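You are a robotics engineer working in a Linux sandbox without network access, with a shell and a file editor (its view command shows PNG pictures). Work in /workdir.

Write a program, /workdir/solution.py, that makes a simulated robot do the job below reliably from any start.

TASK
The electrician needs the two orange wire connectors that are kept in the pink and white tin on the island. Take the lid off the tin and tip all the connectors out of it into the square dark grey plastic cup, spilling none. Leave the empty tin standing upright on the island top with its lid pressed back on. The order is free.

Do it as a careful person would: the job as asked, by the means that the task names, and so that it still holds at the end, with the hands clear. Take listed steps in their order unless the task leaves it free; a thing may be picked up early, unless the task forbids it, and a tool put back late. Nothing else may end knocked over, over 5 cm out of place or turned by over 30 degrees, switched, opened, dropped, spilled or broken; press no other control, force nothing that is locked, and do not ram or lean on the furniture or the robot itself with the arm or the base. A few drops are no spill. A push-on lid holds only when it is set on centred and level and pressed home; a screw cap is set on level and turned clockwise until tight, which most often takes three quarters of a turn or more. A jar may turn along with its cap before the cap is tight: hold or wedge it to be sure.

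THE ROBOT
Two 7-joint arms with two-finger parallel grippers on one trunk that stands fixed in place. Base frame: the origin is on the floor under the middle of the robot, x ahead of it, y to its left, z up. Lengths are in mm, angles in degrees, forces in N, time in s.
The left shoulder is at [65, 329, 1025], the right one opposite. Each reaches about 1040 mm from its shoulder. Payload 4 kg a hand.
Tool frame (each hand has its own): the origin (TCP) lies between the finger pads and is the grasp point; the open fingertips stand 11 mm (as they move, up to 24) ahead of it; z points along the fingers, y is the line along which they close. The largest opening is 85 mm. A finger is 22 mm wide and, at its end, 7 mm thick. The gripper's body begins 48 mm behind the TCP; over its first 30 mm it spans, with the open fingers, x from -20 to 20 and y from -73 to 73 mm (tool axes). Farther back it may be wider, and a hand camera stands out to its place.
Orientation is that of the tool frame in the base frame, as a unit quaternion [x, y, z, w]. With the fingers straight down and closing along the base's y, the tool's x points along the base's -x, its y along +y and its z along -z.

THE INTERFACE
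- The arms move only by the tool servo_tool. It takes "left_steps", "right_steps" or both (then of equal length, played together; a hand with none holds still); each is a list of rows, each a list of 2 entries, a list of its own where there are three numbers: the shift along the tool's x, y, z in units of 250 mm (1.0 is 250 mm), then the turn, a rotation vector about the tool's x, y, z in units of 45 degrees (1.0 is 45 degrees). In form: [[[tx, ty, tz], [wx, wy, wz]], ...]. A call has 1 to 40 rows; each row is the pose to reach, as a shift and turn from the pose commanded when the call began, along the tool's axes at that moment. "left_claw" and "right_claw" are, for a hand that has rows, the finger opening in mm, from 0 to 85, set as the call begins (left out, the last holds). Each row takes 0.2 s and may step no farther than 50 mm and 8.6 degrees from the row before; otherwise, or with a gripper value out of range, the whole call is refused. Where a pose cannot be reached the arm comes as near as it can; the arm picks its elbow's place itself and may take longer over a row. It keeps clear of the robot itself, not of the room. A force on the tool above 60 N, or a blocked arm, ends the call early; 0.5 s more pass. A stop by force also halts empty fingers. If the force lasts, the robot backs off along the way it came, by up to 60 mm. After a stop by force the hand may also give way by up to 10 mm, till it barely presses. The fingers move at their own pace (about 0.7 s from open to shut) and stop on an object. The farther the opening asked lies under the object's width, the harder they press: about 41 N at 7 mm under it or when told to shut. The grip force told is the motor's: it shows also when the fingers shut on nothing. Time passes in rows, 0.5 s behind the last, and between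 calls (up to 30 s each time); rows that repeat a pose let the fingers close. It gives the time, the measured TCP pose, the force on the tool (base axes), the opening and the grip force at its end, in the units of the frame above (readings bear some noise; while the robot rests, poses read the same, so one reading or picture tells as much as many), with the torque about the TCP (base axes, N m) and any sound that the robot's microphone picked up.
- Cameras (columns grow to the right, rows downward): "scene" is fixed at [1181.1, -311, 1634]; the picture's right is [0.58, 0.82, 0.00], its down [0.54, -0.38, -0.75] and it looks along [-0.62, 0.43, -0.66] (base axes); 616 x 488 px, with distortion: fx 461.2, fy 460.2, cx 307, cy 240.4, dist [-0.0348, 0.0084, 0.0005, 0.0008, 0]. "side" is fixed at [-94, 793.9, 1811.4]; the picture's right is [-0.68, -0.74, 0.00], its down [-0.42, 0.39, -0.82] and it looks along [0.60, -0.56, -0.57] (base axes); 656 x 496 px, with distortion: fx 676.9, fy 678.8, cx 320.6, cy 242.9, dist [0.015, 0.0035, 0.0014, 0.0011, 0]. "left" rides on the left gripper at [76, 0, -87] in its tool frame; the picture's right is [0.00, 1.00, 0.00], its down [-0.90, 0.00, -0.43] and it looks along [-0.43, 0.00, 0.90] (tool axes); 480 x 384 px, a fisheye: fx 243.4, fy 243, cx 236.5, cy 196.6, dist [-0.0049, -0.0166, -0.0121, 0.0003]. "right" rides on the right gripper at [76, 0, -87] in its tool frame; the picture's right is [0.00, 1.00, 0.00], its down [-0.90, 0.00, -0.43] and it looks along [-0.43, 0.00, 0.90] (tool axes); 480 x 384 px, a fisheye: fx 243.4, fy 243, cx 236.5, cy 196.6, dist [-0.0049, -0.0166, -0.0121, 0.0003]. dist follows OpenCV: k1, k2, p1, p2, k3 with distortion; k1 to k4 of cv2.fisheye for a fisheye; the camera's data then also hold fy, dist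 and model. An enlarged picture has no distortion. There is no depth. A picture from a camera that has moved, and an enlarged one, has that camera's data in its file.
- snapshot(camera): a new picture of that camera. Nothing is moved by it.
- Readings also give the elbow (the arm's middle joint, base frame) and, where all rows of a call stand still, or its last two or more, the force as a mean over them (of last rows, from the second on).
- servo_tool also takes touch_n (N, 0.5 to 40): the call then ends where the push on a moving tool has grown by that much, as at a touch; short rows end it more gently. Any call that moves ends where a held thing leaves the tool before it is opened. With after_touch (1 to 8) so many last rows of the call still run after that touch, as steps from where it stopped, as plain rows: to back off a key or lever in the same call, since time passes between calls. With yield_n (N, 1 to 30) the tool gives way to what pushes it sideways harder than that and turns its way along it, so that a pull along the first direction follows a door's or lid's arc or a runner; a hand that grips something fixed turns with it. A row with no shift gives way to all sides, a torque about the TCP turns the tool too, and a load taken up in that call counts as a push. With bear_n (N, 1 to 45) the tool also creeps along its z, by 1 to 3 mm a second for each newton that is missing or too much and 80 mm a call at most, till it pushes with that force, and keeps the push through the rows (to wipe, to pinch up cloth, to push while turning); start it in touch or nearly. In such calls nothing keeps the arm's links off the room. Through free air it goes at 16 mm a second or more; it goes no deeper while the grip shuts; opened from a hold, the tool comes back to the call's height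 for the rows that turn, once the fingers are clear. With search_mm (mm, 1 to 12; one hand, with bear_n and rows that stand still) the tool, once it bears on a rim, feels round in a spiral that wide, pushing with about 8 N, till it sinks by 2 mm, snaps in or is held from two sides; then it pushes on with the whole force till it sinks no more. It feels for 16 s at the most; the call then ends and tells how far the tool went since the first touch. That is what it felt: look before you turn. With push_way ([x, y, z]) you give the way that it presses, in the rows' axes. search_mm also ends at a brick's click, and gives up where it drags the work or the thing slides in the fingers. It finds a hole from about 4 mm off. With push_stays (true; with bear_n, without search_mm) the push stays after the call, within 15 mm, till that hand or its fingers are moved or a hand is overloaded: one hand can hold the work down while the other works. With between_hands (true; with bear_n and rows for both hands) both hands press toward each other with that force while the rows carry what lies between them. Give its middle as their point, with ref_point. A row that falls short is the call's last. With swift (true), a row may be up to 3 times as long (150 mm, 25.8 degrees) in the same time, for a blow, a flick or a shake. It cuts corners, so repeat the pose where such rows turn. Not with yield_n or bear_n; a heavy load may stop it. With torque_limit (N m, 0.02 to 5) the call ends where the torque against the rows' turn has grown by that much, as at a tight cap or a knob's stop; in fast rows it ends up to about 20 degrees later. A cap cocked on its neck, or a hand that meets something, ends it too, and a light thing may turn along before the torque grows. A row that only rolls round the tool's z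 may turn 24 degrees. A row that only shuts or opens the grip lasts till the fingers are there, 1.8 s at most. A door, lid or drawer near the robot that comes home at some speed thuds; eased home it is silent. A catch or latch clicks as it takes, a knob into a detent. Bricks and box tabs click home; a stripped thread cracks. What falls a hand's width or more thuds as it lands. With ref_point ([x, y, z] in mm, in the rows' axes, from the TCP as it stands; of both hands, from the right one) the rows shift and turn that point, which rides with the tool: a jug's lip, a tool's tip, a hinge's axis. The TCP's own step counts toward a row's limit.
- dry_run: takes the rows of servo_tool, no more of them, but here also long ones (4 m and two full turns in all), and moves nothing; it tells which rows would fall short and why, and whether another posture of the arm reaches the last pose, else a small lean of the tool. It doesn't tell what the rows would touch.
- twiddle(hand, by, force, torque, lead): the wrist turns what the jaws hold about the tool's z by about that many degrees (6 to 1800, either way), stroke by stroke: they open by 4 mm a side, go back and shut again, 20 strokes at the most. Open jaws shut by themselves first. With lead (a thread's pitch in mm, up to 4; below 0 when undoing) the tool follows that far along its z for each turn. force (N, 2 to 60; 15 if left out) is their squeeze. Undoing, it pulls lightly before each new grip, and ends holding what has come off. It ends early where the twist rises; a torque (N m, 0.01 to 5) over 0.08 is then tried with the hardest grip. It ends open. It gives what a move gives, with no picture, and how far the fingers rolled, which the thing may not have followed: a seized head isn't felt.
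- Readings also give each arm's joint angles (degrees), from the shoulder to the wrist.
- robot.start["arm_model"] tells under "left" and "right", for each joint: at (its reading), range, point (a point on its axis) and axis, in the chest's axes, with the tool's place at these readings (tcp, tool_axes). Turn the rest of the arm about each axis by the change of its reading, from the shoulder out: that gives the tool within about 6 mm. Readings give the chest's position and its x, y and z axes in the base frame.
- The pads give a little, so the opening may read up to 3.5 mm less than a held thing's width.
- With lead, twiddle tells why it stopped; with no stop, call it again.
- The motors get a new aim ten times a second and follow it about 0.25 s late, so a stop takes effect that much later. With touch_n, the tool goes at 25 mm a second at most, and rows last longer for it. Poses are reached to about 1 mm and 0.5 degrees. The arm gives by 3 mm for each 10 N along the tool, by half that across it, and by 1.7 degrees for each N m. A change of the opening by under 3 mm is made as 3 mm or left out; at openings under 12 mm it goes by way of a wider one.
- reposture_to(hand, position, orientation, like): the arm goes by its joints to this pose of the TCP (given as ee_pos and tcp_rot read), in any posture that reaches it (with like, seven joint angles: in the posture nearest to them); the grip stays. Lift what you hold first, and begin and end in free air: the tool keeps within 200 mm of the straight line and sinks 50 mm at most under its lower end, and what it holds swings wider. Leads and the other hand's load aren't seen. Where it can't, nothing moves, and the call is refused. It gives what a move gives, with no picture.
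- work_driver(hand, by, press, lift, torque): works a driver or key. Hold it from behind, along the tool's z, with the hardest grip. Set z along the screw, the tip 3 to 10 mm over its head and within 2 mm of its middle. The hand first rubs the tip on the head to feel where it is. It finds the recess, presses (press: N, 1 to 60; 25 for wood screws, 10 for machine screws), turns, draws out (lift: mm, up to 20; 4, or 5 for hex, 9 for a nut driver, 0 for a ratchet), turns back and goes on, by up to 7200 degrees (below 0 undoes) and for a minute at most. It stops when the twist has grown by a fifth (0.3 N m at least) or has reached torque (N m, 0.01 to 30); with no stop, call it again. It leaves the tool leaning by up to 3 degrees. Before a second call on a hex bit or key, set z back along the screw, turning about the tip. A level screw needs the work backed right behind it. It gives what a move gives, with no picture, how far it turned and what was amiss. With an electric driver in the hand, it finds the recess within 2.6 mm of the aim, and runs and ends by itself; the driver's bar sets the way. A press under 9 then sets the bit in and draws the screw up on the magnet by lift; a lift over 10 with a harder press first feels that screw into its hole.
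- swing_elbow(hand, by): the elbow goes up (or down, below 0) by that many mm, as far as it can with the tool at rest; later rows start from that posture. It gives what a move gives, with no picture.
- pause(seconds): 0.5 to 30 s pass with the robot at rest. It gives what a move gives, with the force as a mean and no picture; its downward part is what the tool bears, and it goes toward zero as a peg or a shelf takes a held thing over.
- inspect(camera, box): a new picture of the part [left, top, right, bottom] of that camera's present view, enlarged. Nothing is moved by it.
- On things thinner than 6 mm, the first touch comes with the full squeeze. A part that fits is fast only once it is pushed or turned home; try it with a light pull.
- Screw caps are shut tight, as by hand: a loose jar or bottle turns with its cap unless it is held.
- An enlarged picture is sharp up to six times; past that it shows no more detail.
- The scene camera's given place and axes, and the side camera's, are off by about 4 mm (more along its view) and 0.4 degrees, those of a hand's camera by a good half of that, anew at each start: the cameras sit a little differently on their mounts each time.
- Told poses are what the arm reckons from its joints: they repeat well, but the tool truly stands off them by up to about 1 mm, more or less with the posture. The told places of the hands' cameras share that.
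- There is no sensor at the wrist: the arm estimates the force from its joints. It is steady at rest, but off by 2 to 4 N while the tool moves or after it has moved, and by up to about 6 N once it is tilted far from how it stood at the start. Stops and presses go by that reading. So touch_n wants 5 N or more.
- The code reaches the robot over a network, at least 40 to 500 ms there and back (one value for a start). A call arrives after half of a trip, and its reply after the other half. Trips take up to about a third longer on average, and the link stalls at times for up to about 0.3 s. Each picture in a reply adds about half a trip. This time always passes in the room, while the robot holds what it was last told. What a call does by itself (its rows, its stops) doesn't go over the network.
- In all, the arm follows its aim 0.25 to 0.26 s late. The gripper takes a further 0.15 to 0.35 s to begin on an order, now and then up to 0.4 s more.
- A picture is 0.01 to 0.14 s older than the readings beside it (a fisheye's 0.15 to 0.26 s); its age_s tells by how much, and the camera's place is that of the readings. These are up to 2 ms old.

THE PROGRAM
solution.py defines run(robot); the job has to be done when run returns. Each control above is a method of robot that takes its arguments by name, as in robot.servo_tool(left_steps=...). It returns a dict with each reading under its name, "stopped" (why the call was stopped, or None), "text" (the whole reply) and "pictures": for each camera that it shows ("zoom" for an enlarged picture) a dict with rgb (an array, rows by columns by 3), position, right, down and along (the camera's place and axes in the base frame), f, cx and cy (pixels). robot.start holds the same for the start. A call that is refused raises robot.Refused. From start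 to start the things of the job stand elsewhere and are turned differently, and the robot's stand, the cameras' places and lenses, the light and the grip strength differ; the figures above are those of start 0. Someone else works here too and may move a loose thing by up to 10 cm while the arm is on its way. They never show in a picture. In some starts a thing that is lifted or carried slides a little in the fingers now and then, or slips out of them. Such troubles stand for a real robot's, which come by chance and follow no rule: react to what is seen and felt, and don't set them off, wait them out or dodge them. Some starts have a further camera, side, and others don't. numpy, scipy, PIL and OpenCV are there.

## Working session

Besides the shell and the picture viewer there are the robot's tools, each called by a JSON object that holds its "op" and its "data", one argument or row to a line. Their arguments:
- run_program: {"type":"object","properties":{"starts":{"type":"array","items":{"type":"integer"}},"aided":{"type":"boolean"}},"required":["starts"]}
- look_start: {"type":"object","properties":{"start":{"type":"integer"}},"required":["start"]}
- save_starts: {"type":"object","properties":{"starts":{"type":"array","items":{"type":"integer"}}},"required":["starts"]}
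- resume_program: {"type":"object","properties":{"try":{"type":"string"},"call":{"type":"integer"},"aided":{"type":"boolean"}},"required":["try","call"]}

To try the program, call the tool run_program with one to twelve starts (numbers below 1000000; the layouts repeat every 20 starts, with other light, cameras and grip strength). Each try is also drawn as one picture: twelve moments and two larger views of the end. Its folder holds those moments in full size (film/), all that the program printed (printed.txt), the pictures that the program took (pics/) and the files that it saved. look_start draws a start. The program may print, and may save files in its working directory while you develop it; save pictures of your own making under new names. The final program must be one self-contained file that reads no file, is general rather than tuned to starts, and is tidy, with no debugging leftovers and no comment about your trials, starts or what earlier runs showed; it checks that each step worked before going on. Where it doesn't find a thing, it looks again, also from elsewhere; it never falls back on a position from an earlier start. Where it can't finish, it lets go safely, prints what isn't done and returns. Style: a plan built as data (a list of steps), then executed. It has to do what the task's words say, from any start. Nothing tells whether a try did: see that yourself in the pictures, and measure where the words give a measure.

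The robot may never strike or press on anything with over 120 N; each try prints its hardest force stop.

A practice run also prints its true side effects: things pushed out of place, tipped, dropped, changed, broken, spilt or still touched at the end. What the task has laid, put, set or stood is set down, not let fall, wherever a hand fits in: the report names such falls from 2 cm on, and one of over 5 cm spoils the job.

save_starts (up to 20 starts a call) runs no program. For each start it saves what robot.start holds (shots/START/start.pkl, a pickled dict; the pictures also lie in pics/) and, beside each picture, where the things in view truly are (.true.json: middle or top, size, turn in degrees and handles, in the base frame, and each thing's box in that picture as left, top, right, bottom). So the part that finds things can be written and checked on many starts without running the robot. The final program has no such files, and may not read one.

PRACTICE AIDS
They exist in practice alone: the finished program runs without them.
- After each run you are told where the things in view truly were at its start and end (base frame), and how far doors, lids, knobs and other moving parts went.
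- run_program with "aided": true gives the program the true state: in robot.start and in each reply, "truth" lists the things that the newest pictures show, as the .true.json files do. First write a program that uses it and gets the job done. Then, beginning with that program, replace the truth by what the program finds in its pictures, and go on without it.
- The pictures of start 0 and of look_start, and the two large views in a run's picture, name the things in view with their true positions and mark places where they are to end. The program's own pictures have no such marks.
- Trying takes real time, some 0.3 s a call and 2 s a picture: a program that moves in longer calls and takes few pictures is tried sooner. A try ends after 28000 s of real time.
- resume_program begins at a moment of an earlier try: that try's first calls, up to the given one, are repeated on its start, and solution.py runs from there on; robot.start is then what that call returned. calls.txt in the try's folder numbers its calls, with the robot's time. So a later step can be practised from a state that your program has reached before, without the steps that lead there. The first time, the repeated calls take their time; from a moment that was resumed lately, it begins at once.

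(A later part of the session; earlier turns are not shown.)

View /workdir/dev/m1.png

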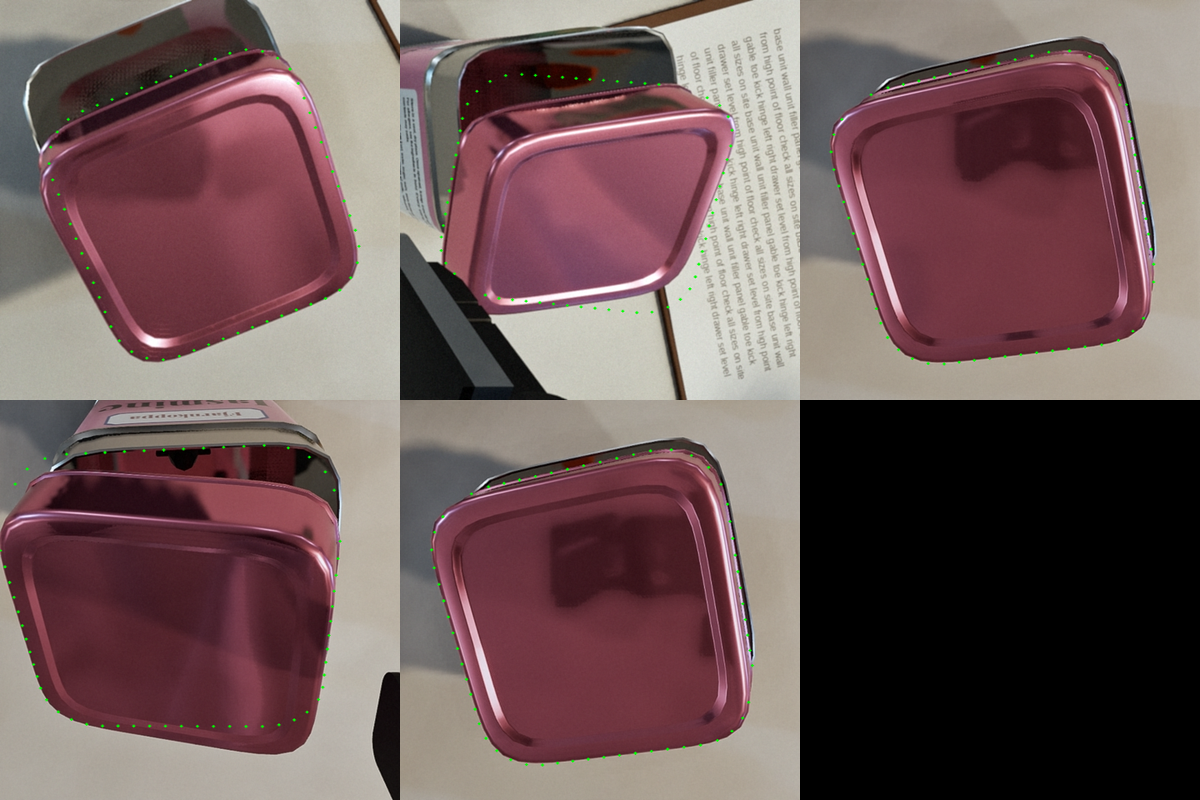

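```bash
cd /workdir && wc -l src/*.py && cat src/5_job.py
```

```text
  267 src/1_geometry.py
  177 src/2_outlines.py
   93 src/2_scene.py
  146 src/3_rig.py
  126 src/4_room.py
  557 src/5_job.py
   51 src/6_plan.py
 1417 total
# ---------------------------------------------------------------------------- the job

Pour = namedtuple("Pour", "face dip posture azimuth side height")


class Job:
    """What is known of the things, and the steps that act on them."""

    def __init__(self, robot):
        self.rig = Rig(robot)
        self.room = Room(np.zeros(3))
        self.worker = self.helper = self.eyes = self.bare = None
        self.tin = self.cup = None
        self.home = None  # where the tin stood when its lid came off
        self.fallen = None  # the tin's pose while it lies on its side
        self.lid = None  # its pose while it lies on the island
        self.carried = self.grip = None  # the shape in the worker's hand, and its pose in the tool frame
        self.hold_azimuth = self.pour = None
        self.surveyed = self.sure = self.poured = self.askew = self.pressed = False
        self.covered = self.settled = True
        self.doubts = set()

    # ------------------------------------------------------------------ getting about

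    def things(self, *without):
        known = {"tin": (self.tin, SHUT_TIN), "lid": (self.lid, LID), "cup": (self.cup, CUP)}
        return [thing for name, thing in known.items() if thing[0] is not None and name not in without]

    def cost(self, hand, track, *without, load=()):
        """How awkward and how tight a track of joints is; the things named are left out."""
        if track is None:
            return np.inf
        arm = self.rig.arms[hand]
        return arm.strain(track) + crowding(self.room.gap(arm.balls(track, load), self.things(*without)))

    def best_posture(self, hand, pose, way_out=(), without=()):
        """Cost, and joints at the end of `way_out`, of the best posture that reaches `pose`."""
        arm, now = self.rig.arms[hand], self.rig.joints(hand)
        path = [pose] + subdivide([pose, *way_out], 45, 10)
        options = [(np.inf, None)]
        for q in arm.postures(pose):
            track = arm.follow(path, q)
            if track is not None:
                options.append((self.cost(hand, track, *without) + np.abs(track[-1] - now).max() / 5, track[-1]))
        return min(options, key=cost_of)

    def travel(self, hand, pose, q):
        """Bring the empty hand to `pose` in a posture like `q`, over whatever is in the way."""
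        rig, arm = self.rig, self.rig.arms[hand]
        rig.lift_elbow(hand)
        now, others = rig.joints(hand), rig.balls("left" if hand == "right" else "right")
        room_needed = min(45.0, self.room.gap(arm.balls([now, q]), self.things()) - 6)
        arm_needed = min(30.0, ball_gap(arm.balls([now, q]), others) - 6)
        for height in (0, HIGH - 100, HIGH - 50, HIGH, HIGH + 60):
            path = arm.sweep([now, arm.lifted(now, height), arm.lifted(q, height), q])[:-1] + [pose]
            track = arm.follow(path, now)
            if track is None or np.abs(track[-1] - q)[4:].max() > 0.8:
                continue
            swept = arm.balls(track)
            if self.room.gap(swept, self.things()) >= room_needed and ball_gap(swept, others) >= arm_needed:
                stopped = rig.glide(hand, simplified(path))
                if stopped and "fell short" not in stopped:
                    raise Trouble(stopped)
                rig.lift_elbow(hand)
                if not stopped and np.abs(rig.joints(hand) - q).max() < 0.9:
                    return
                break
        self.rise(hand)
        above = via = arm.lifted(q, HIGH)
        try:
            rig.reposture(hand, via)
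        except Trouble:
            via = np.r_[now[0], above[1:]]  # the same posture, but on the side where the arm now is
            rig.reposture(hand, via)
        rig.move(hand, simplified(arm.sweep([via, above, q])[:-1] + [pose]))

    def rise(self, hand):
        """Take a hand that is clear of things up to the height for travel."""
        arm, now = self.rig.arms[hand], self.rig.joints(hand)
        path = arm.sweep([now, arm.lifted(now, HIGH)])
        if path:
            self.rig.move(hand, simplified(path))

    def park(self, hand, toward):
        """Put a hand high and out of the other's way, pointing `toward` a place."""
        shoulder = self.rig.arms[hand].shoulder
        aside = np.sign(shoulder[1])
        place = shoulder + 380 * heading(aside * max(aside * azimuth_of(toward - shoulder), -10))
        place[2] = HIGH + 30
        pose = Pose(place, hand_axes(azimuth_of(toward - place), 30))
        _, q = self.best_posture(hand, pose)
        if q is None:
            raise Trouble(f"there is no place to rest the {hand} hand")
        self.travel(hand, pose, q)

    def carry(self, poses, **pace):
        """Take the carried thing through `poses`."""
        self.rig.move(self.worker, [pose @ self.grip.inverse for pose in poses], **pace)

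    def open_hand(self, height):
        """The worker lets go of what it has set down and draws its fingers up."""
        rig, hand = self.rig, self.worker
        rig.jaws(hand, OPEN)
        self.carried = None
        rig.move(hand, [rig.pose(hand).raised(height)], step=8)

    # ------------------------------------------------------------------ looking

    def look_down(self, point, short, dips=(70, 56, 42)):
        """Put the worker's camera at `point`, or up to `short` nearer to the shoulder."""
        azimuth = azimuth_of(point - self.rig.arms[self.worker].shoulder)
        options = []
        for back, dip, lift in product((0, short / 2, short), dips, (0, 50)):
            pose = eye_over(point - back * heading(azimuth) + lift * UP, azimuth, dip)
            cost, q = self.best_posture(self.worker, pose)
            options.append((cost + (dips[0] - dip) / 15 + back / 30 + lift / 25, pose, q))
            if options[-1][0] < 0.7:
                break
        _, pose, q = min(options, key=cost_of)
        if q is not None:
            self.travel(self.worker, pose, q)
        return q is not None

    def find(self, shapes, guess):
        """A sighting from straight above of one of `shapes`, sought at `guess` and then round it."""
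        for place in [guess] + [guess.shifted(150 * heading(azimuth)) for azimuth in range(0, 360, 72)]:
            for _ in range(3):
                sighting = self.look_down(place.p + LOOK_HEIGHT * UP, 90) and self.eyes.locate(shapes, place, 140)
                if not sighting:
                    break
                if flat_distance(upright(sighting).p, place.p) < 30:
                    return sighting
                place = upright(sighting)
        raise Trouble(f"no {' or '.join(shape.name for shape in shapes)} was found")

    def check_place(self, shape, expected, tolerance, least=None):
        """Measure a thing from where the worker is; it must still stand about where expected."""
        sighting = self.eyes.locate([shape], expected, max(40, tolerance), least)
        if not sighting or max(upright(sighting, expected.yaw).gap_to(expected)) > tolerance:
            raise Trouble(f"the {shape.name} is not where it was")
        return upright(sighting, expected.yaw)

    def check_grip(self):
        """Measure how the carried thing sits in the worker's hand."""
        grip = self.rig.holds(self.worker, self.carried.width) and self.eyes.in_hand(self.carried, self.grip)
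        if not grip:
            raise Trouble(f"the {self.carried.name} has slipped")
        self.grip = grip

    def likely_places(self):
        """Where the tin may be: by the first pictures, then by new ones as the hands look about."""
        yield from pink_places(self.rig.robot.start["pictures"].values())
        for azimuth, hand in product((0, 40, -40), self.rig.arms):
            self.park(hand, 800 * heading(azimuth))
            yield from pink_places([self.rig.picture(camera) for camera in (hand, "scene")])

    def spot_tin(self):
        """Find the tin roughly; the arm nearer to it becomes the worker."""
        arms = self.rig.arms
        for place in self.likely_places():
            self.worker, self.helper = sorted(arms, key=lambda hand: flat_distance(arms[hand].shoulder, place.p))
            self.eyes = Eyes(self.rig, self.worker)
            self.park(self.helper, place.p)
            sighting = self.look_down(place.p + SURVEY_HEIGHT * UP, 120) and self.eyes.locate([SHUT_TIN], place, 140)
            if sighting:
                self.tin = upright(sighting)
                return
        raise Trouble("the tin was not found")

    def glimpses(self):
        """Three pictures from close together, beginning where the worker is."""
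        here, pictures = self.rig.pose(self.worker), [self.eyes.picture()]
        for back, aside in ((55, 0), (25, 50)):
            self.rig.move(self.worker, [here.shifted(aside * heading(here.yaw + 90) - back * heading(here.yaw))])
            pictures.append(self.eyes.picture())
        return pictures

    def survey(self):
        """Look round the tin for the cup, for what else stands there, and for bare places."""
        outward = azimuth_of(self.tin.p - self.rig.arms[self.worker].shoulder)
        pictures, tins, cups = [], [self.tin], []
        for ahead, aside in ((-90, 110), (90, 0), (-90, -110), (60, -280), (60, 280)):
            point = self.tin.p + ahead * heading(outward) + aside * heading(outward + 90) + SURVEY_HEIGHT * UP
            if (len(pictures) < 9 or not cups) and self.look_down(point, 120, dips=(58, 44)):
                pictures += self.glimpses()
                tin = seek_standing(pictures[-3], SHUT_TIN, self.tin, 140)
                cup = seek_standing(pictures[-3], CUP, self.tin, 420)
                tins += [upright(tin)] if tin.quality >= 0.55 else []
                cups += [cup] if cup.quality >= 0.6 else []
        if not cups:
            raise Trouble("the cup was not found")
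        self.tin = self.home = tins[-1]
        self.cup = upright(max(cups, key=lambda cup: cup.quality))
        self.eyes.offset[1] += pad_offset(pictures, self.rig.pose(self.worker))
        pictures = without_hand(pictures)
        points = np.vstack([raised_points(pictures[k:k + 3]) for k in range(0, len(pictures), 3)])
        for pose, shape in [(tin, SHUT_TIN) for tin in tins] + [(upright(cup), CUP) for cup in cups]:
            points = points[shape.distances(pose, points) > 0.21 * shape.width]
        self.room = Room(self.tin.p, without_strays(points, 28.0, 80))
        self.bare = bare_places(pictures, self.tin.p)
        self.surveyed = True

    def take_stock(self):
        """See where the tin stands or lies, and whether the lid is on it or where else."""
        sighting = self.find([SHUT_TIN, OPEN_TIN, FALLEN_TIN], self.tin)
        self.tin, self.covered = upright(sighting), sighting.shape is SHUT_TIN
        self.fallen = fallen_pose(self.eyes.picture(), sighting.pose) if sighting.shape is FALLEN_TIN else None
        if self.fallen and not self.poured:
            self.doubts.add("the tin fell over before it was emptied, so a connector may be spilt")
        self.lid = None if self.covered else upright(self.find([LID], self.lid or self.tin))
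        self.sure = True

    # ------------------------------------------------------------------ after a slip

    def tin_in_place(self):
        if self.covered:
            return True
        return not self.fallen and flat_distance(self.tin.p, self.home.p) <= 15 and (self.settled or not self.poured)

    def fetch_tin(self):
        """Stand the open tin in its old place. One that lies too far out for that is first laid there crosswise."""
        rig, hand, arm = self.rig, self.worker, self.rig.arms[self.worker]
        self.cup, self.pour = upright(self.find([CUP], self.cup)), None
        outward = azimuth_of(self.home.p - arm.shoulder)
        crosswise = [lying(*self.home.p[:2], outward + turn) for turn in (-90, 90)]
        goals = dict.fromkeys((25, 12, 0), quarter_turns(self.home))
        if self.fallen and all(max(self.fallen.gap_to(goal)) > 20 for goal in crosswise):
            goals |= dict.fromkeys((-25, -45), crosswise)
        options = []
        for start, dip in product([self.fallen] if self.fallen else quarter_turns(self.tin), goals):
            grip = side_grip(ORIGIN, 0, dip)
            for q, goal, height in product(arm.postures(start.raised(130) @ grip), goals[dip], (40, 130, 220)):
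                way = [start.raised(130), start, start.raised(height), goal.raised(height), goal, goal.raised(100)]
                way = [pose @ grip for pose in way]
                path = subdivide(way, 45, 10)
                aloft = tin_balls([pose @ grip.inverse for pose in subdivide(way[2:4], 30, 10)])
                cost = self.cost(hand, arm.follow(path, q), "tin") + crowding(self.room.gap(aloft, self.things("tin")))
                options.append((cost + len(path) / 4 - dip / 3, start, way, q))
        start, way, q = cheapest(options, "there is no way to take the tin where it is")
        self.travel(hand, way[0], q)
        self.grip_tin(start, way[1])
        rig.move(hand, way[2:4], step=20, turn=5)
        self.tin = self.home
        self.set_down(way[4])

    # ------------------------------------------------------------------ taking the lid off

    def steady_tin(self):
        """The helper takes the tin by its waist while the worker watches from above."""
        rig, options = self.rig, []
        for azimuth, height in product(self.tin.yaw + 90 * np.arange(4), (95, 55)):
            grip = side_grip(self.tin, azimuth, HOLD_DIP)
            before = grip.shifted(-80 * grip.R[:, 2])
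            waiting = before.shifted(150 * UP - 70 * heading(azimuth))
            top = lid_grip(self.tin.raised(LID_SEAT), azimuth)
            hold_cost, hold_q = self.best_posture(self.helper, grip, [before, waiting], ["tin"])
            top_cost, top_q = self.best_posture(self.worker, top, [top.raised(height)], ["tin"])
            if hold_q is not None and top_q is not None:
                apart = ball_gap(rig.arms[self.helper].balls([hold_q]), rig.arms[self.worker].balls([top_q]))
                cost = hold_cost + top_cost + crowding(apart) - height / 20
                options.append((cost, azimuth, waiting, hold_q, top.raised(height), top_q))
        self.hold_azimuth, waiting, hold_q, watch, top_q = cheapest(options, "the two hands cannot both reach the tin")
        self.travel(self.worker, watch, top_q)
        self.travel(self.helper, waiting, hold_q)

        self.tin = self.check_place(SHUT_TIN, self.tin, 20)
        grip = side_grip(self.tin, nearest_face(self.tin, self.hold_azimuth), HOLD_DIP)
        rig.move(self.helper, [grip.shifted(-80 * grip.R[:, 2])], step=25)
        self.tin = self.check_place(SHUT_TIN, self.tin, 4)
        if rig.feel(self.helper, grip, force=8, step=5):
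            raise Trouble("the helper's fingers met the tin")
< truncated lines 281-282 >
...ws(self.helper, TIN_WIDTH - 10)
        if not rig.holds(self.helper, TIN_WIDTH):
            raise Trouble("the helper's fingers did not close on the tin")

    def grip_lid(self, lid, azimuth):
        """Lower the worker's fingers round the lid, which leaves them little room, and grip it."""
        rig, hand = self.rig, self.worker
        aim = lid_grip(lid, nearest_face(lid, azimuth))
        for _ in range(6):
            rig.move(hand, [aim.raised(26)], step=15)
            unloaded = rig.moment(hand)
            if not rig.feel(hand, aim, force=8) or rig.pose(hand).p[2] < aim.p[2] + 4:
                break
            rig.stay(hand, 3, bear_n=14)
            across = aim.R[:, 1]  # the moment tells which finger stands on the lid
            aim = aim.shifted(1.5 * across * np.sign((rig.moment(hand) - unloaded) @ np.cross(across, UP)))
        else:
            raise Trouble("the fingers did not go down round the lid")
        rig.jaws(hand, LID_WIDTH - 10)
        if not rig.holds(hand, LID_WIDTH):
            raise Trouble("the fingers did not close on the lid")
        self.grip = rig.pose(hand).inverse @ Pose(lid.p, turning(UP, nearest_face(lid, azimuth)))

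    def pull_lid(self):
        rig, hand = self.rig, self.worker
        self.tin = self.home = self.check_place(SHUT_TIN, self.tin, 10)
        self.grip_lid(self.tin.raised(LID_SEAT), self.hold_azimuth)
        start = rig.pose(hand)
        rig.move(hand, [start.raised(25)], step=4)
        self.carried, self.covered, self.askew = LID, False, False
        rig.move(hand, [start.raised(45)], step=15)
        self.check_grip()

    def lay_lid_down(self):
        rig, hand, arm = self.rig, self.worker, self.rig.arms[self.worker]
        here, helper = rig.pose(hand), rig.balls(self.helper)
        options = []
        for place, rise in product(self.bare, (0, 70)):
            if not 135 < flat_distance(place, self.tin.p) < 380 or flat_distance(place, self.cup.p) < 150:
                continue
            down = Pose(place + LID_GRIP_HEIGHT * UP, here.R)
            way = [here.raised(rise), down.raised(here.p[2] + rise - down.p[2])]
            track = arm.follow(subdivide([here, *way, down], 30, 8), rig.joints(hand))
            if track is not None:
                swept, lowering = arm.balls(track, LID_BALLS), arm.balls(track[-4:], LID_BALLS)
                tight = min(self.room.gap(swept, self.things("tin", "lid"), floor=0), ball_gap(lowering, helper),
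                            self.room.gap(lowering, self.things("lid"), floor=0))
                cost = arm.strain(track) + crowding(tight) + flat_distance(place, self.tin.p) / 100 + rise / 25
                options.append((cost, way, down))
        way, down = cheapest(options, "there is no free place for the lid")
        self.lid = standing(*down.p[:2], (down @ self.grip).yaw)
        rig.move(hand, [*way, down.raised(35)], step=25)
        if not rig.feel(hand, down.raised(-5)):
            raise Trouble("the lid did not meet the island")
        self.open_hand(30)
        rig.move(hand, way[1:])

    def release_tin(self):
        rig, hand = self.rig, self.helper
        rig.jaws(hand, OPEN)
        here = rig.pose(hand)
        before = here.shifted(-80 * here.R[:, 2])
        rig.move(hand, [before], step=20)
        rig.move(hand, [before.shifted(150 * UP - 70 * heading(azimuth_of(here.R[:, 2])))])
        self.park(hand, self.cup.p)

    # ------------------------------------------------------------------ pouring

    def pour_path(self, tin, grip, pour):
        """The tin's poses from where it stands to above the cup, and from there to fully tipped."""
        tipping = [pouring_tin(self.cup, grip, pour.azimuth, pour.side, tilt) for tilt in np.linspace(0, POUR_TILT, 15)]
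        lifted = tin.raised(pour.height - tin.p[2])
        return [tin, lifted, tipping[0].raised(pour.height - tipping[0].p[2]), tipping[0]], tipping

    def choose_pour(self):
        hand, arm = self.worker, self.rig.arms[self.worker]
        grips = []
        for face, dip in product(self.tin.yaw + 90 * np.arange(4), (25.0, 33.0)):
            tool = side_grip(self.tin, face, dip)
            for q in arm.postures(tool):
                track = arm.follow(subdivide([tool, tool.raised(1), tool.raised(130)], 45, 8), q)
                if track is not None:
                    grips.append((self.cost(hand, track, "tin") + (dip - 25) / 8, face, dip, track))
        outward = azimuth_of(self.cup.p - arm.shoulder)
        best = (np.inf, None)
        for grip_cost, face, dip, rising in sorted(grips, key=cost_of):
            tin = standing(*self.tin.p[:2], face)
            grip = tin.inverse @ side_grip(tin, face, dip)
            for swing, side, height in product((0, -25, 25, -50, 50), (1, -1), (130, 220)):
                cost = grip_cost + abs(swing) / 50 + (height - 130) / 45
                if cost >= best[0]:
                    continue
                pour = Pour(face, dip, rising[-1], outward + swing, side, ISLAND_TOP + height)
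                carrying, tipping = self.pour_path(tin, grip, pour)
                path = subdivide(carrying[1:], 40, 10) + tipping[1:]
                track = arm.follow([pose @ grip for pose in path], rising[-1])
                if track is not None:
                    balls = np.vstack([arm.balls(track), tin_balls(path)])
                    cost += arm.strain(track) + crowding(self.room.gap(balls))
                    cost += crowding(self.room.gap(arm.balls(track), self.things("tin")), 15)
                    best = min(best, (cost, pour), key=cost_of)
        return cheapest([best], "no way to pour is within reach")[0]

    def take_tin(self):
        rig, hand = self.rig, self.worker
        self.cup = upright(self.find([CUP], self.cup))
        self.tin = upright(self.find([OPEN_TIN], self.tin))
        self.pour = self.choose_pour()
        self.tin = standing(*self.tin.p[:2], self.pour.face)
        self.travel(hand, side_grip(self.tin, self.pour.face, self.pour.dip).raised(130), self.pour.posture)
        for tolerance in (20, 6):
            self.tin = self.check_place(OPEN_TIN, self.tin, tolerance)
            tool = side_grip(self.tin, self.tin.yaw, self.pour.dip)
            rig.move(hand, [tool.raised(88)], step=15)
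        self.grip_tin(self.tin, tool)
        self.check_grip()

    def grip_tin(self, tin, tool):
        rig, hand = self.rig, self.worker
        if rig.feel(hand, tool, force=8, step=5):
            raise Trouble("a finger met the tin")
        rig.jaws(hand, TIN_WIDTH - 10)
        if not rig.holds(hand, TIN_WIDTH):
            raise Trouble("the fingers did not close on the tin")
        self.carried, self.grip = OPEN_TIN, rig.pose(hand).inverse @ tin
        self.settled = False

    def set_down(self, tool):
        """Lower the tin till it touches the island, with the tool about at that pose, and let go."""
        if not self.rig.feel(self.worker, tool.raised(-20), step=4):
            raise Trouble("the tin did not meet the island")
        self.settled = True
        self.open_hand(100)

    def empty_tin(self):
        """Tip the tin over the cup. Part way, before anything slides, the camera sees into both."""
        carrying, tipping = self.pour_path(self.tin, self.grip.inverse, self.pour)
        self.carry(carrying[1:2], step=15)
        self.check_grip()
        if self.grip.inverse.p[2] > TIN_HEIGHT - 30:
            raise Trouble("the tin has slid too far down in the fingers")
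        self.carry(carrying[2:] + tipping[1:7], step=25, turn=6)
        self.check_grip()
        for _ in range(2):
            self.check_place(CUP, self.cup, 13, least=0.42)
            self.carry(tipping[7:], step=15, turn=3)
            self.rig.stay(self.worker, 5)
            self.carry(tipping[-2:5:-1], step=25, turn=6)
            self.check_grip()
            self.poured = orange_share(self.eyes.picture(), OPEN_TIN, self.rig.pose(self.worker) @ self.grip) < 0.01
            if self.poured:
                return

    def stand_tin(self):
        """Right the tin, however far it is tipped, and set it down where it stood."""
        now = self.rig.pose(self.worker) @ self.grip
        carrying, tipping = self.pour_path(self.tin, self.grip.inverse, self.pour)
        if flat_distance(now.p, self.tin.p) > 25:
            way_back = [pose for pose in tipping[::-1] if pose.R[2, 2] > now.R[2, 2] + 0.02]
            self.carry(way_back + (carrying[2:0:-1] if way_back else carrying[1:2]), step=25, turn=6)
            self.grip = self.eyes.in_hand(OPEN_TIN, self.grip) or self.grip
            self.carry([self.tin.raised(CUP_HEIGHT + 10)], step=20)
        self.set_down(self.tin @ self.grip.inverse)

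    def check_cup(self):
        self.cup = upright(self.find([CUP], self.cup))
        filled = orange_share(self.eyes.picture(), CUP, self.cup) > 0.003
        if not (filled or self.poured):
            raise Trouble("the connectors are still in the tin")
        if not (filled and self.poured):
            self.doubts.add("the tin may not be empty" if filled else "no connector can be seen in the cup")
        self.poured = True
        self.tin = upright(self.find([OPEN_TIN], self.tin))

    # ------------------------------------------------------------------ putting the lid back

    def take_lid(self):
        """Pick the lid up and bring it to where the camera sees the tin past it."""
        rig, hand, arm = self.rig, self.worker, self.rig.arms[self.worker]
        options = []
        for azimuth in self.lid.yaw + 90 * np.arange(4):
            grip = lid_grip(self.lid, azimuth)
            seat = standing(*self.tin.p[:2], nearest_face(self.tin, azimuth)).raised(LID_SEAT)
            onto = [pose @ lid_grip(ORIGIN, 0) for pose in hooking_lid(seat, arm.shoulder)]
            sight = eye_over(self.tin.p + SIGHT_HEIGHT * UP, seat.yaw)
            cost, q = self.best_posture(hand, grip.raised(35), [grip.raised(150)], ["lid"])
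            for rise in (0, 70) if q is not None else ():
                way = [grip.raised(150 + rise), sight.raised(rise)]
                track = arm.follow(subdivide([grip.raised(150), *way, sight, *onto], 30, 8), q)
                carrying = self.cost(hand, track, "tin", "lid", load=LID_BALLS)
                options.append((cost + carrying + rise / 25, azimuth, way, q))
        azimuth, way, q = cheapest(options, "there is no way to take the lid to the tin")
        self.lid = standing(*self.lid.p[:2], azimuth)
        self.travel(hand, lid_grip(self.lid, azimuth).raised(150), q)
        self.lid = self.check_place(LID, self.lid, 25)
        rig.move(hand, [lid_grip(self.lid, self.lid.yaw).raised(55)], step=30)
        self.lid = self.check_place(LID, self.lid, 8)
        self.grip_lid(self.lid, azimuth)
        self.carried, felt = LID, self.grip
        self.check_grip()
        self.eyes.offset[2] += self.grip.p[2] - felt.p[2]  # the lid's height is known while it lies on the island
        rig.move(hand, way[:1], step=15)
        self.check_grip()
        rig.move(hand, way[1:], step=25)

    def set_lid_on(self):
        """Measure the tin past the held lid, ease the lid over the rim and let go once it is seen to sit."""
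        rig, hand = self.rig, self.worker
        self.tin = standing(*self.tin.p[:2], nearest_face(self.tin, (rig.pose(hand) @ self.grip).yaw))
        for _ in range(5):
            rig.move(hand, [eye_over(self.tin.p + SIGHT_HEIGHT * UP, self.tin.yaw)], step=25)
            self.check_grip()
            expected, self.tin = self.tin, self.check_place(OPEN_TIN, self.tin, 120)
            if max(self.tin.gap_to(expected)) > 15:
                continue
            seat = self.tin.raised(LID_SEAT)
            way = [pose @ self.grip.inverse for pose in hooking_lid(seat, rig.arms[hand].shoulder)]
            rig.move(hand, [way[0].raised(14), way[0]], step=20, turn=4)
            touched = rig.feel(hand, *way[1:], force=8, step=2) or rig.feel(hand, way[-1].raised(-16), step=2)
            self.check_grip()
            lid = rig.pose(hand) @ self.grip
            if touched and lid.p[2] < seat.p[2] + 6 and not lid.leans:
                self.open_hand(55)
                self.lid, self.covered = None, True
                return
            rig.move(hand, [rig.pose(hand).raised(45)], step=8)
        raise Trouble("the lid did not go down round the tin's rim")

    def press_lid(self):
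        """Press on the middle of the lid with the shut fingertips till it has snapped home."""
        rig, hand = self.rig, self.worker
        options = []
        for azimuth in self.tin.yaw + 90 * np.arange(4):
            top = lid_grip(self.tin.raised(LID_SEAT), azimuth)
            options.append((*self.best_posture(hand, top.raised(25), [top.raised(55)], ["tin"]), top))
        q, top = cheapest(options, "the tin is out of reach")
        if flat_distance(rig.pose(hand).p, top.p) > 12 or rig.pose(hand).p[2] > top.p[2] + 80:
            self.travel(hand, top.raised(55), q)
        self.tin = self.check_place(SHUT_TIN, self.tin, 15)
        rig.jaws(hand, 0)
        top = Pose(self.tin.p + (SHUT_TIN.height + SHUT_FINGERTIP) * UP, hand_axes(rig.pose(hand).yaw, 90))
        rig.move(hand, [top.raised(20)], step=20)
        if not rig.feel(hand, top.raised(-8)):
            raise Trouble("the fingertips did not meet the lid")
        self.askew = rig.pose(hand).p[2] > top.p[2] + 5
        if self.askew:
            raise Trouble("the lid sits askew")
        for force in (15, 30, 42):
            if force <= 30 or rig.last_heard("pop", "snap") != "snap":
                rig.stay(hand, 5, bear_n=force)
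        rig.glide(hand, [top.raised(15)], step=5)
        rig.move(hand, [top.raised(30)], step=10, **{f"{hand}_claw": OPEN})
        self.askew = rig.last_heard("pop", "snap") != "snap"
        if self.askew:
            raise Trouble("the lid did not snap home")
        self.tin = self.check_place(SHUT_TIN, self.tin, 15)
        self.pressed = True

    # ------------------------------------------------------------------ letting go

    def holding(self):
        return self.carried is not None and self.rig.holds(self.worker, self.carried.width)

    def put_back(self):
        if self.holding() and self.carried is LID:
            self.lay_lid_down()
        elif self.holding() and self.pour:
            self.stand_tin()

    def lower_in_place(self):
        if self.holding():
            here = self.rig.pose(self.worker)
            self.rig.feel(self.worker, here.raised(ISLAND_TOP + 10 - here.p[2]), step=4)

    def clear_worker(self):
        low = ISLAND_TOP + TIN_HEIGHT + 45 - self.rig.pose(self.worker).p[2]
        if low > 0 or self.rig.opening(self.worker) < OPEN - 2:
            self.open_hand(max(low, 0.0))
        self.rise(self.worker)

    def clear_helper(self):
        if self.rig.pose(self.helper).p[2] < ISLAND_TOP + TIN_HEIGHT:
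            self.release_tin()
```

```bash
cd /workdir && cat src/6_plan.py && cat build.sh && cat dev/liddrop.py && cat dev/ed.py
```

```text
# ---------------------------------------------------------------------------- the plan

Stage = namedtuple("Stage", "goal done steps")

PLAN = [
    Stage("survey the island", lambda job: job.surveyed,
          [Job.spot_tin, Job.survey]),
    Stage("find the tin and its lid", lambda job: job.sure,
          [Job.take_stock]),
    Stage("bring the open tin back to its place", Job.tin_in_place,
          [Job.fetch_tin, Job.take_stock]),
    Stage("take the lid off", lambda job: not job.covered or (job.poured and not job.askew),
          [Job.steady_tin, Job.pull_lid, Job.lay_lid_down, Job.release_tin]),
    Stage("tip the connectors into the cup", lambda job: job.poured,
          [Job.take_tin, Job.empty_tin, Job.stand_tin, Job.check_cup]),
    Stage("set the lid on the empty tin", lambda job: job.poured and job.covered,
          [Job.take_lid, Job.set_lid_on]),
    Stage("press the lid home", lambda job: job.pressed,
          [Job.press_lid, Job.clear_worker]),
]
LETTING_GO = [Job.put_back, Job.lower_in_place, Job.clear_worker, Job.clear_helper]
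MOST_ATTEMPTS = 8  # at any one stage


def let_go(job):
    """Set down whatever is held and take both hands clear, as far as that can be done."""
    for step in LETTING_GO if job.worker else []:
        try:
            step(job)
        except Trouble as trouble:
            print(f"While letting go: {trouble}")


def run(robot):
    """Carry out the first stage that is not done, till none is left; after a trouble, look afresh."""
    job, attempts = Job(robot), Counter()
    while (undone := [stage for stage in PLAN if not stage.done(job)]) and attempts[undone[0].goal] < MOST_ATTEMPTS:
        attempts[undone[0].goal] += 1
        try:
            for step in undone[0].steps:
                step(job)
        except Trouble as trouble:
            print(f"Could not {undone[0].goal}: {trouble}")
            job.sure = False
            let_go(job)
    if undone:
        print("Not done: " + "; ".join(stage.goal for stage in undone))
    elif job.doubts:
        print("The tin is shut again, but " + "; ".join(sorted(job.doubts)))
    else:
        print("Done: the connectors are in the cup and the empty tin stands shut.")
#!/bin/sh
cd /workdir
case "$1" in
 log) cat src/[1-6]_*.py dev/devlog.py $2 > solution.py;;
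 *) cat src/[1-6]_*.py > solution.py;;
esac

# dev only: lose the lid above the tin at several offsets, to practise the recovery
def run(robot):
    job = Job(robot)
    for f in PLAN[0].steps + PLAN[1].steps: f(job)
    job.poured = True
    _move = Rig.move; B = [None]
    def move(self, hand, poses, **k):
        if B[0] is not None and k.get('turn') == 4:
            s, B[0] = B[0], None
            a, b = self.pose(hand), poses[0]
            _move(self, hand, subdivide([a, b], a.gap_to(b)[0] / 19.99, 90)[:int(s * 20)] if s <= 1 else poses, **k)
            self.jaws(hand, OPEN); raise Trouble('dev drop')
        return _move(self, hand, poses, **k)
    Rig.move = move
    for b in [[2, 1, 0.9, 0.7], [1, 0.8, 0.6, 0.45]][robot.start['left_ee_pos'][0] % 2 > 1]:
        B[0] = b; LOG('BIAS', b)
        job.askew, job.pressed = True, False
        for _ in range(12):
            undone = [st for st in PLAN if not st.done(job)]
            if not undone: break
            try:
                for f in undone[0].steps: f(job)
            except Trouble as t:
                print(f"Could not {undone[0].goal}: {t}"); job.sure = False; let_go(job)
        else: return
        job.sure = False
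def sub(path, old, new, n=1):
    path='/workdir/src/'+path; s=open(path).read(); assert s.count(old)==n,(path,old,s.count(old)); open(path,'w').write(s.replace(old,new))
```

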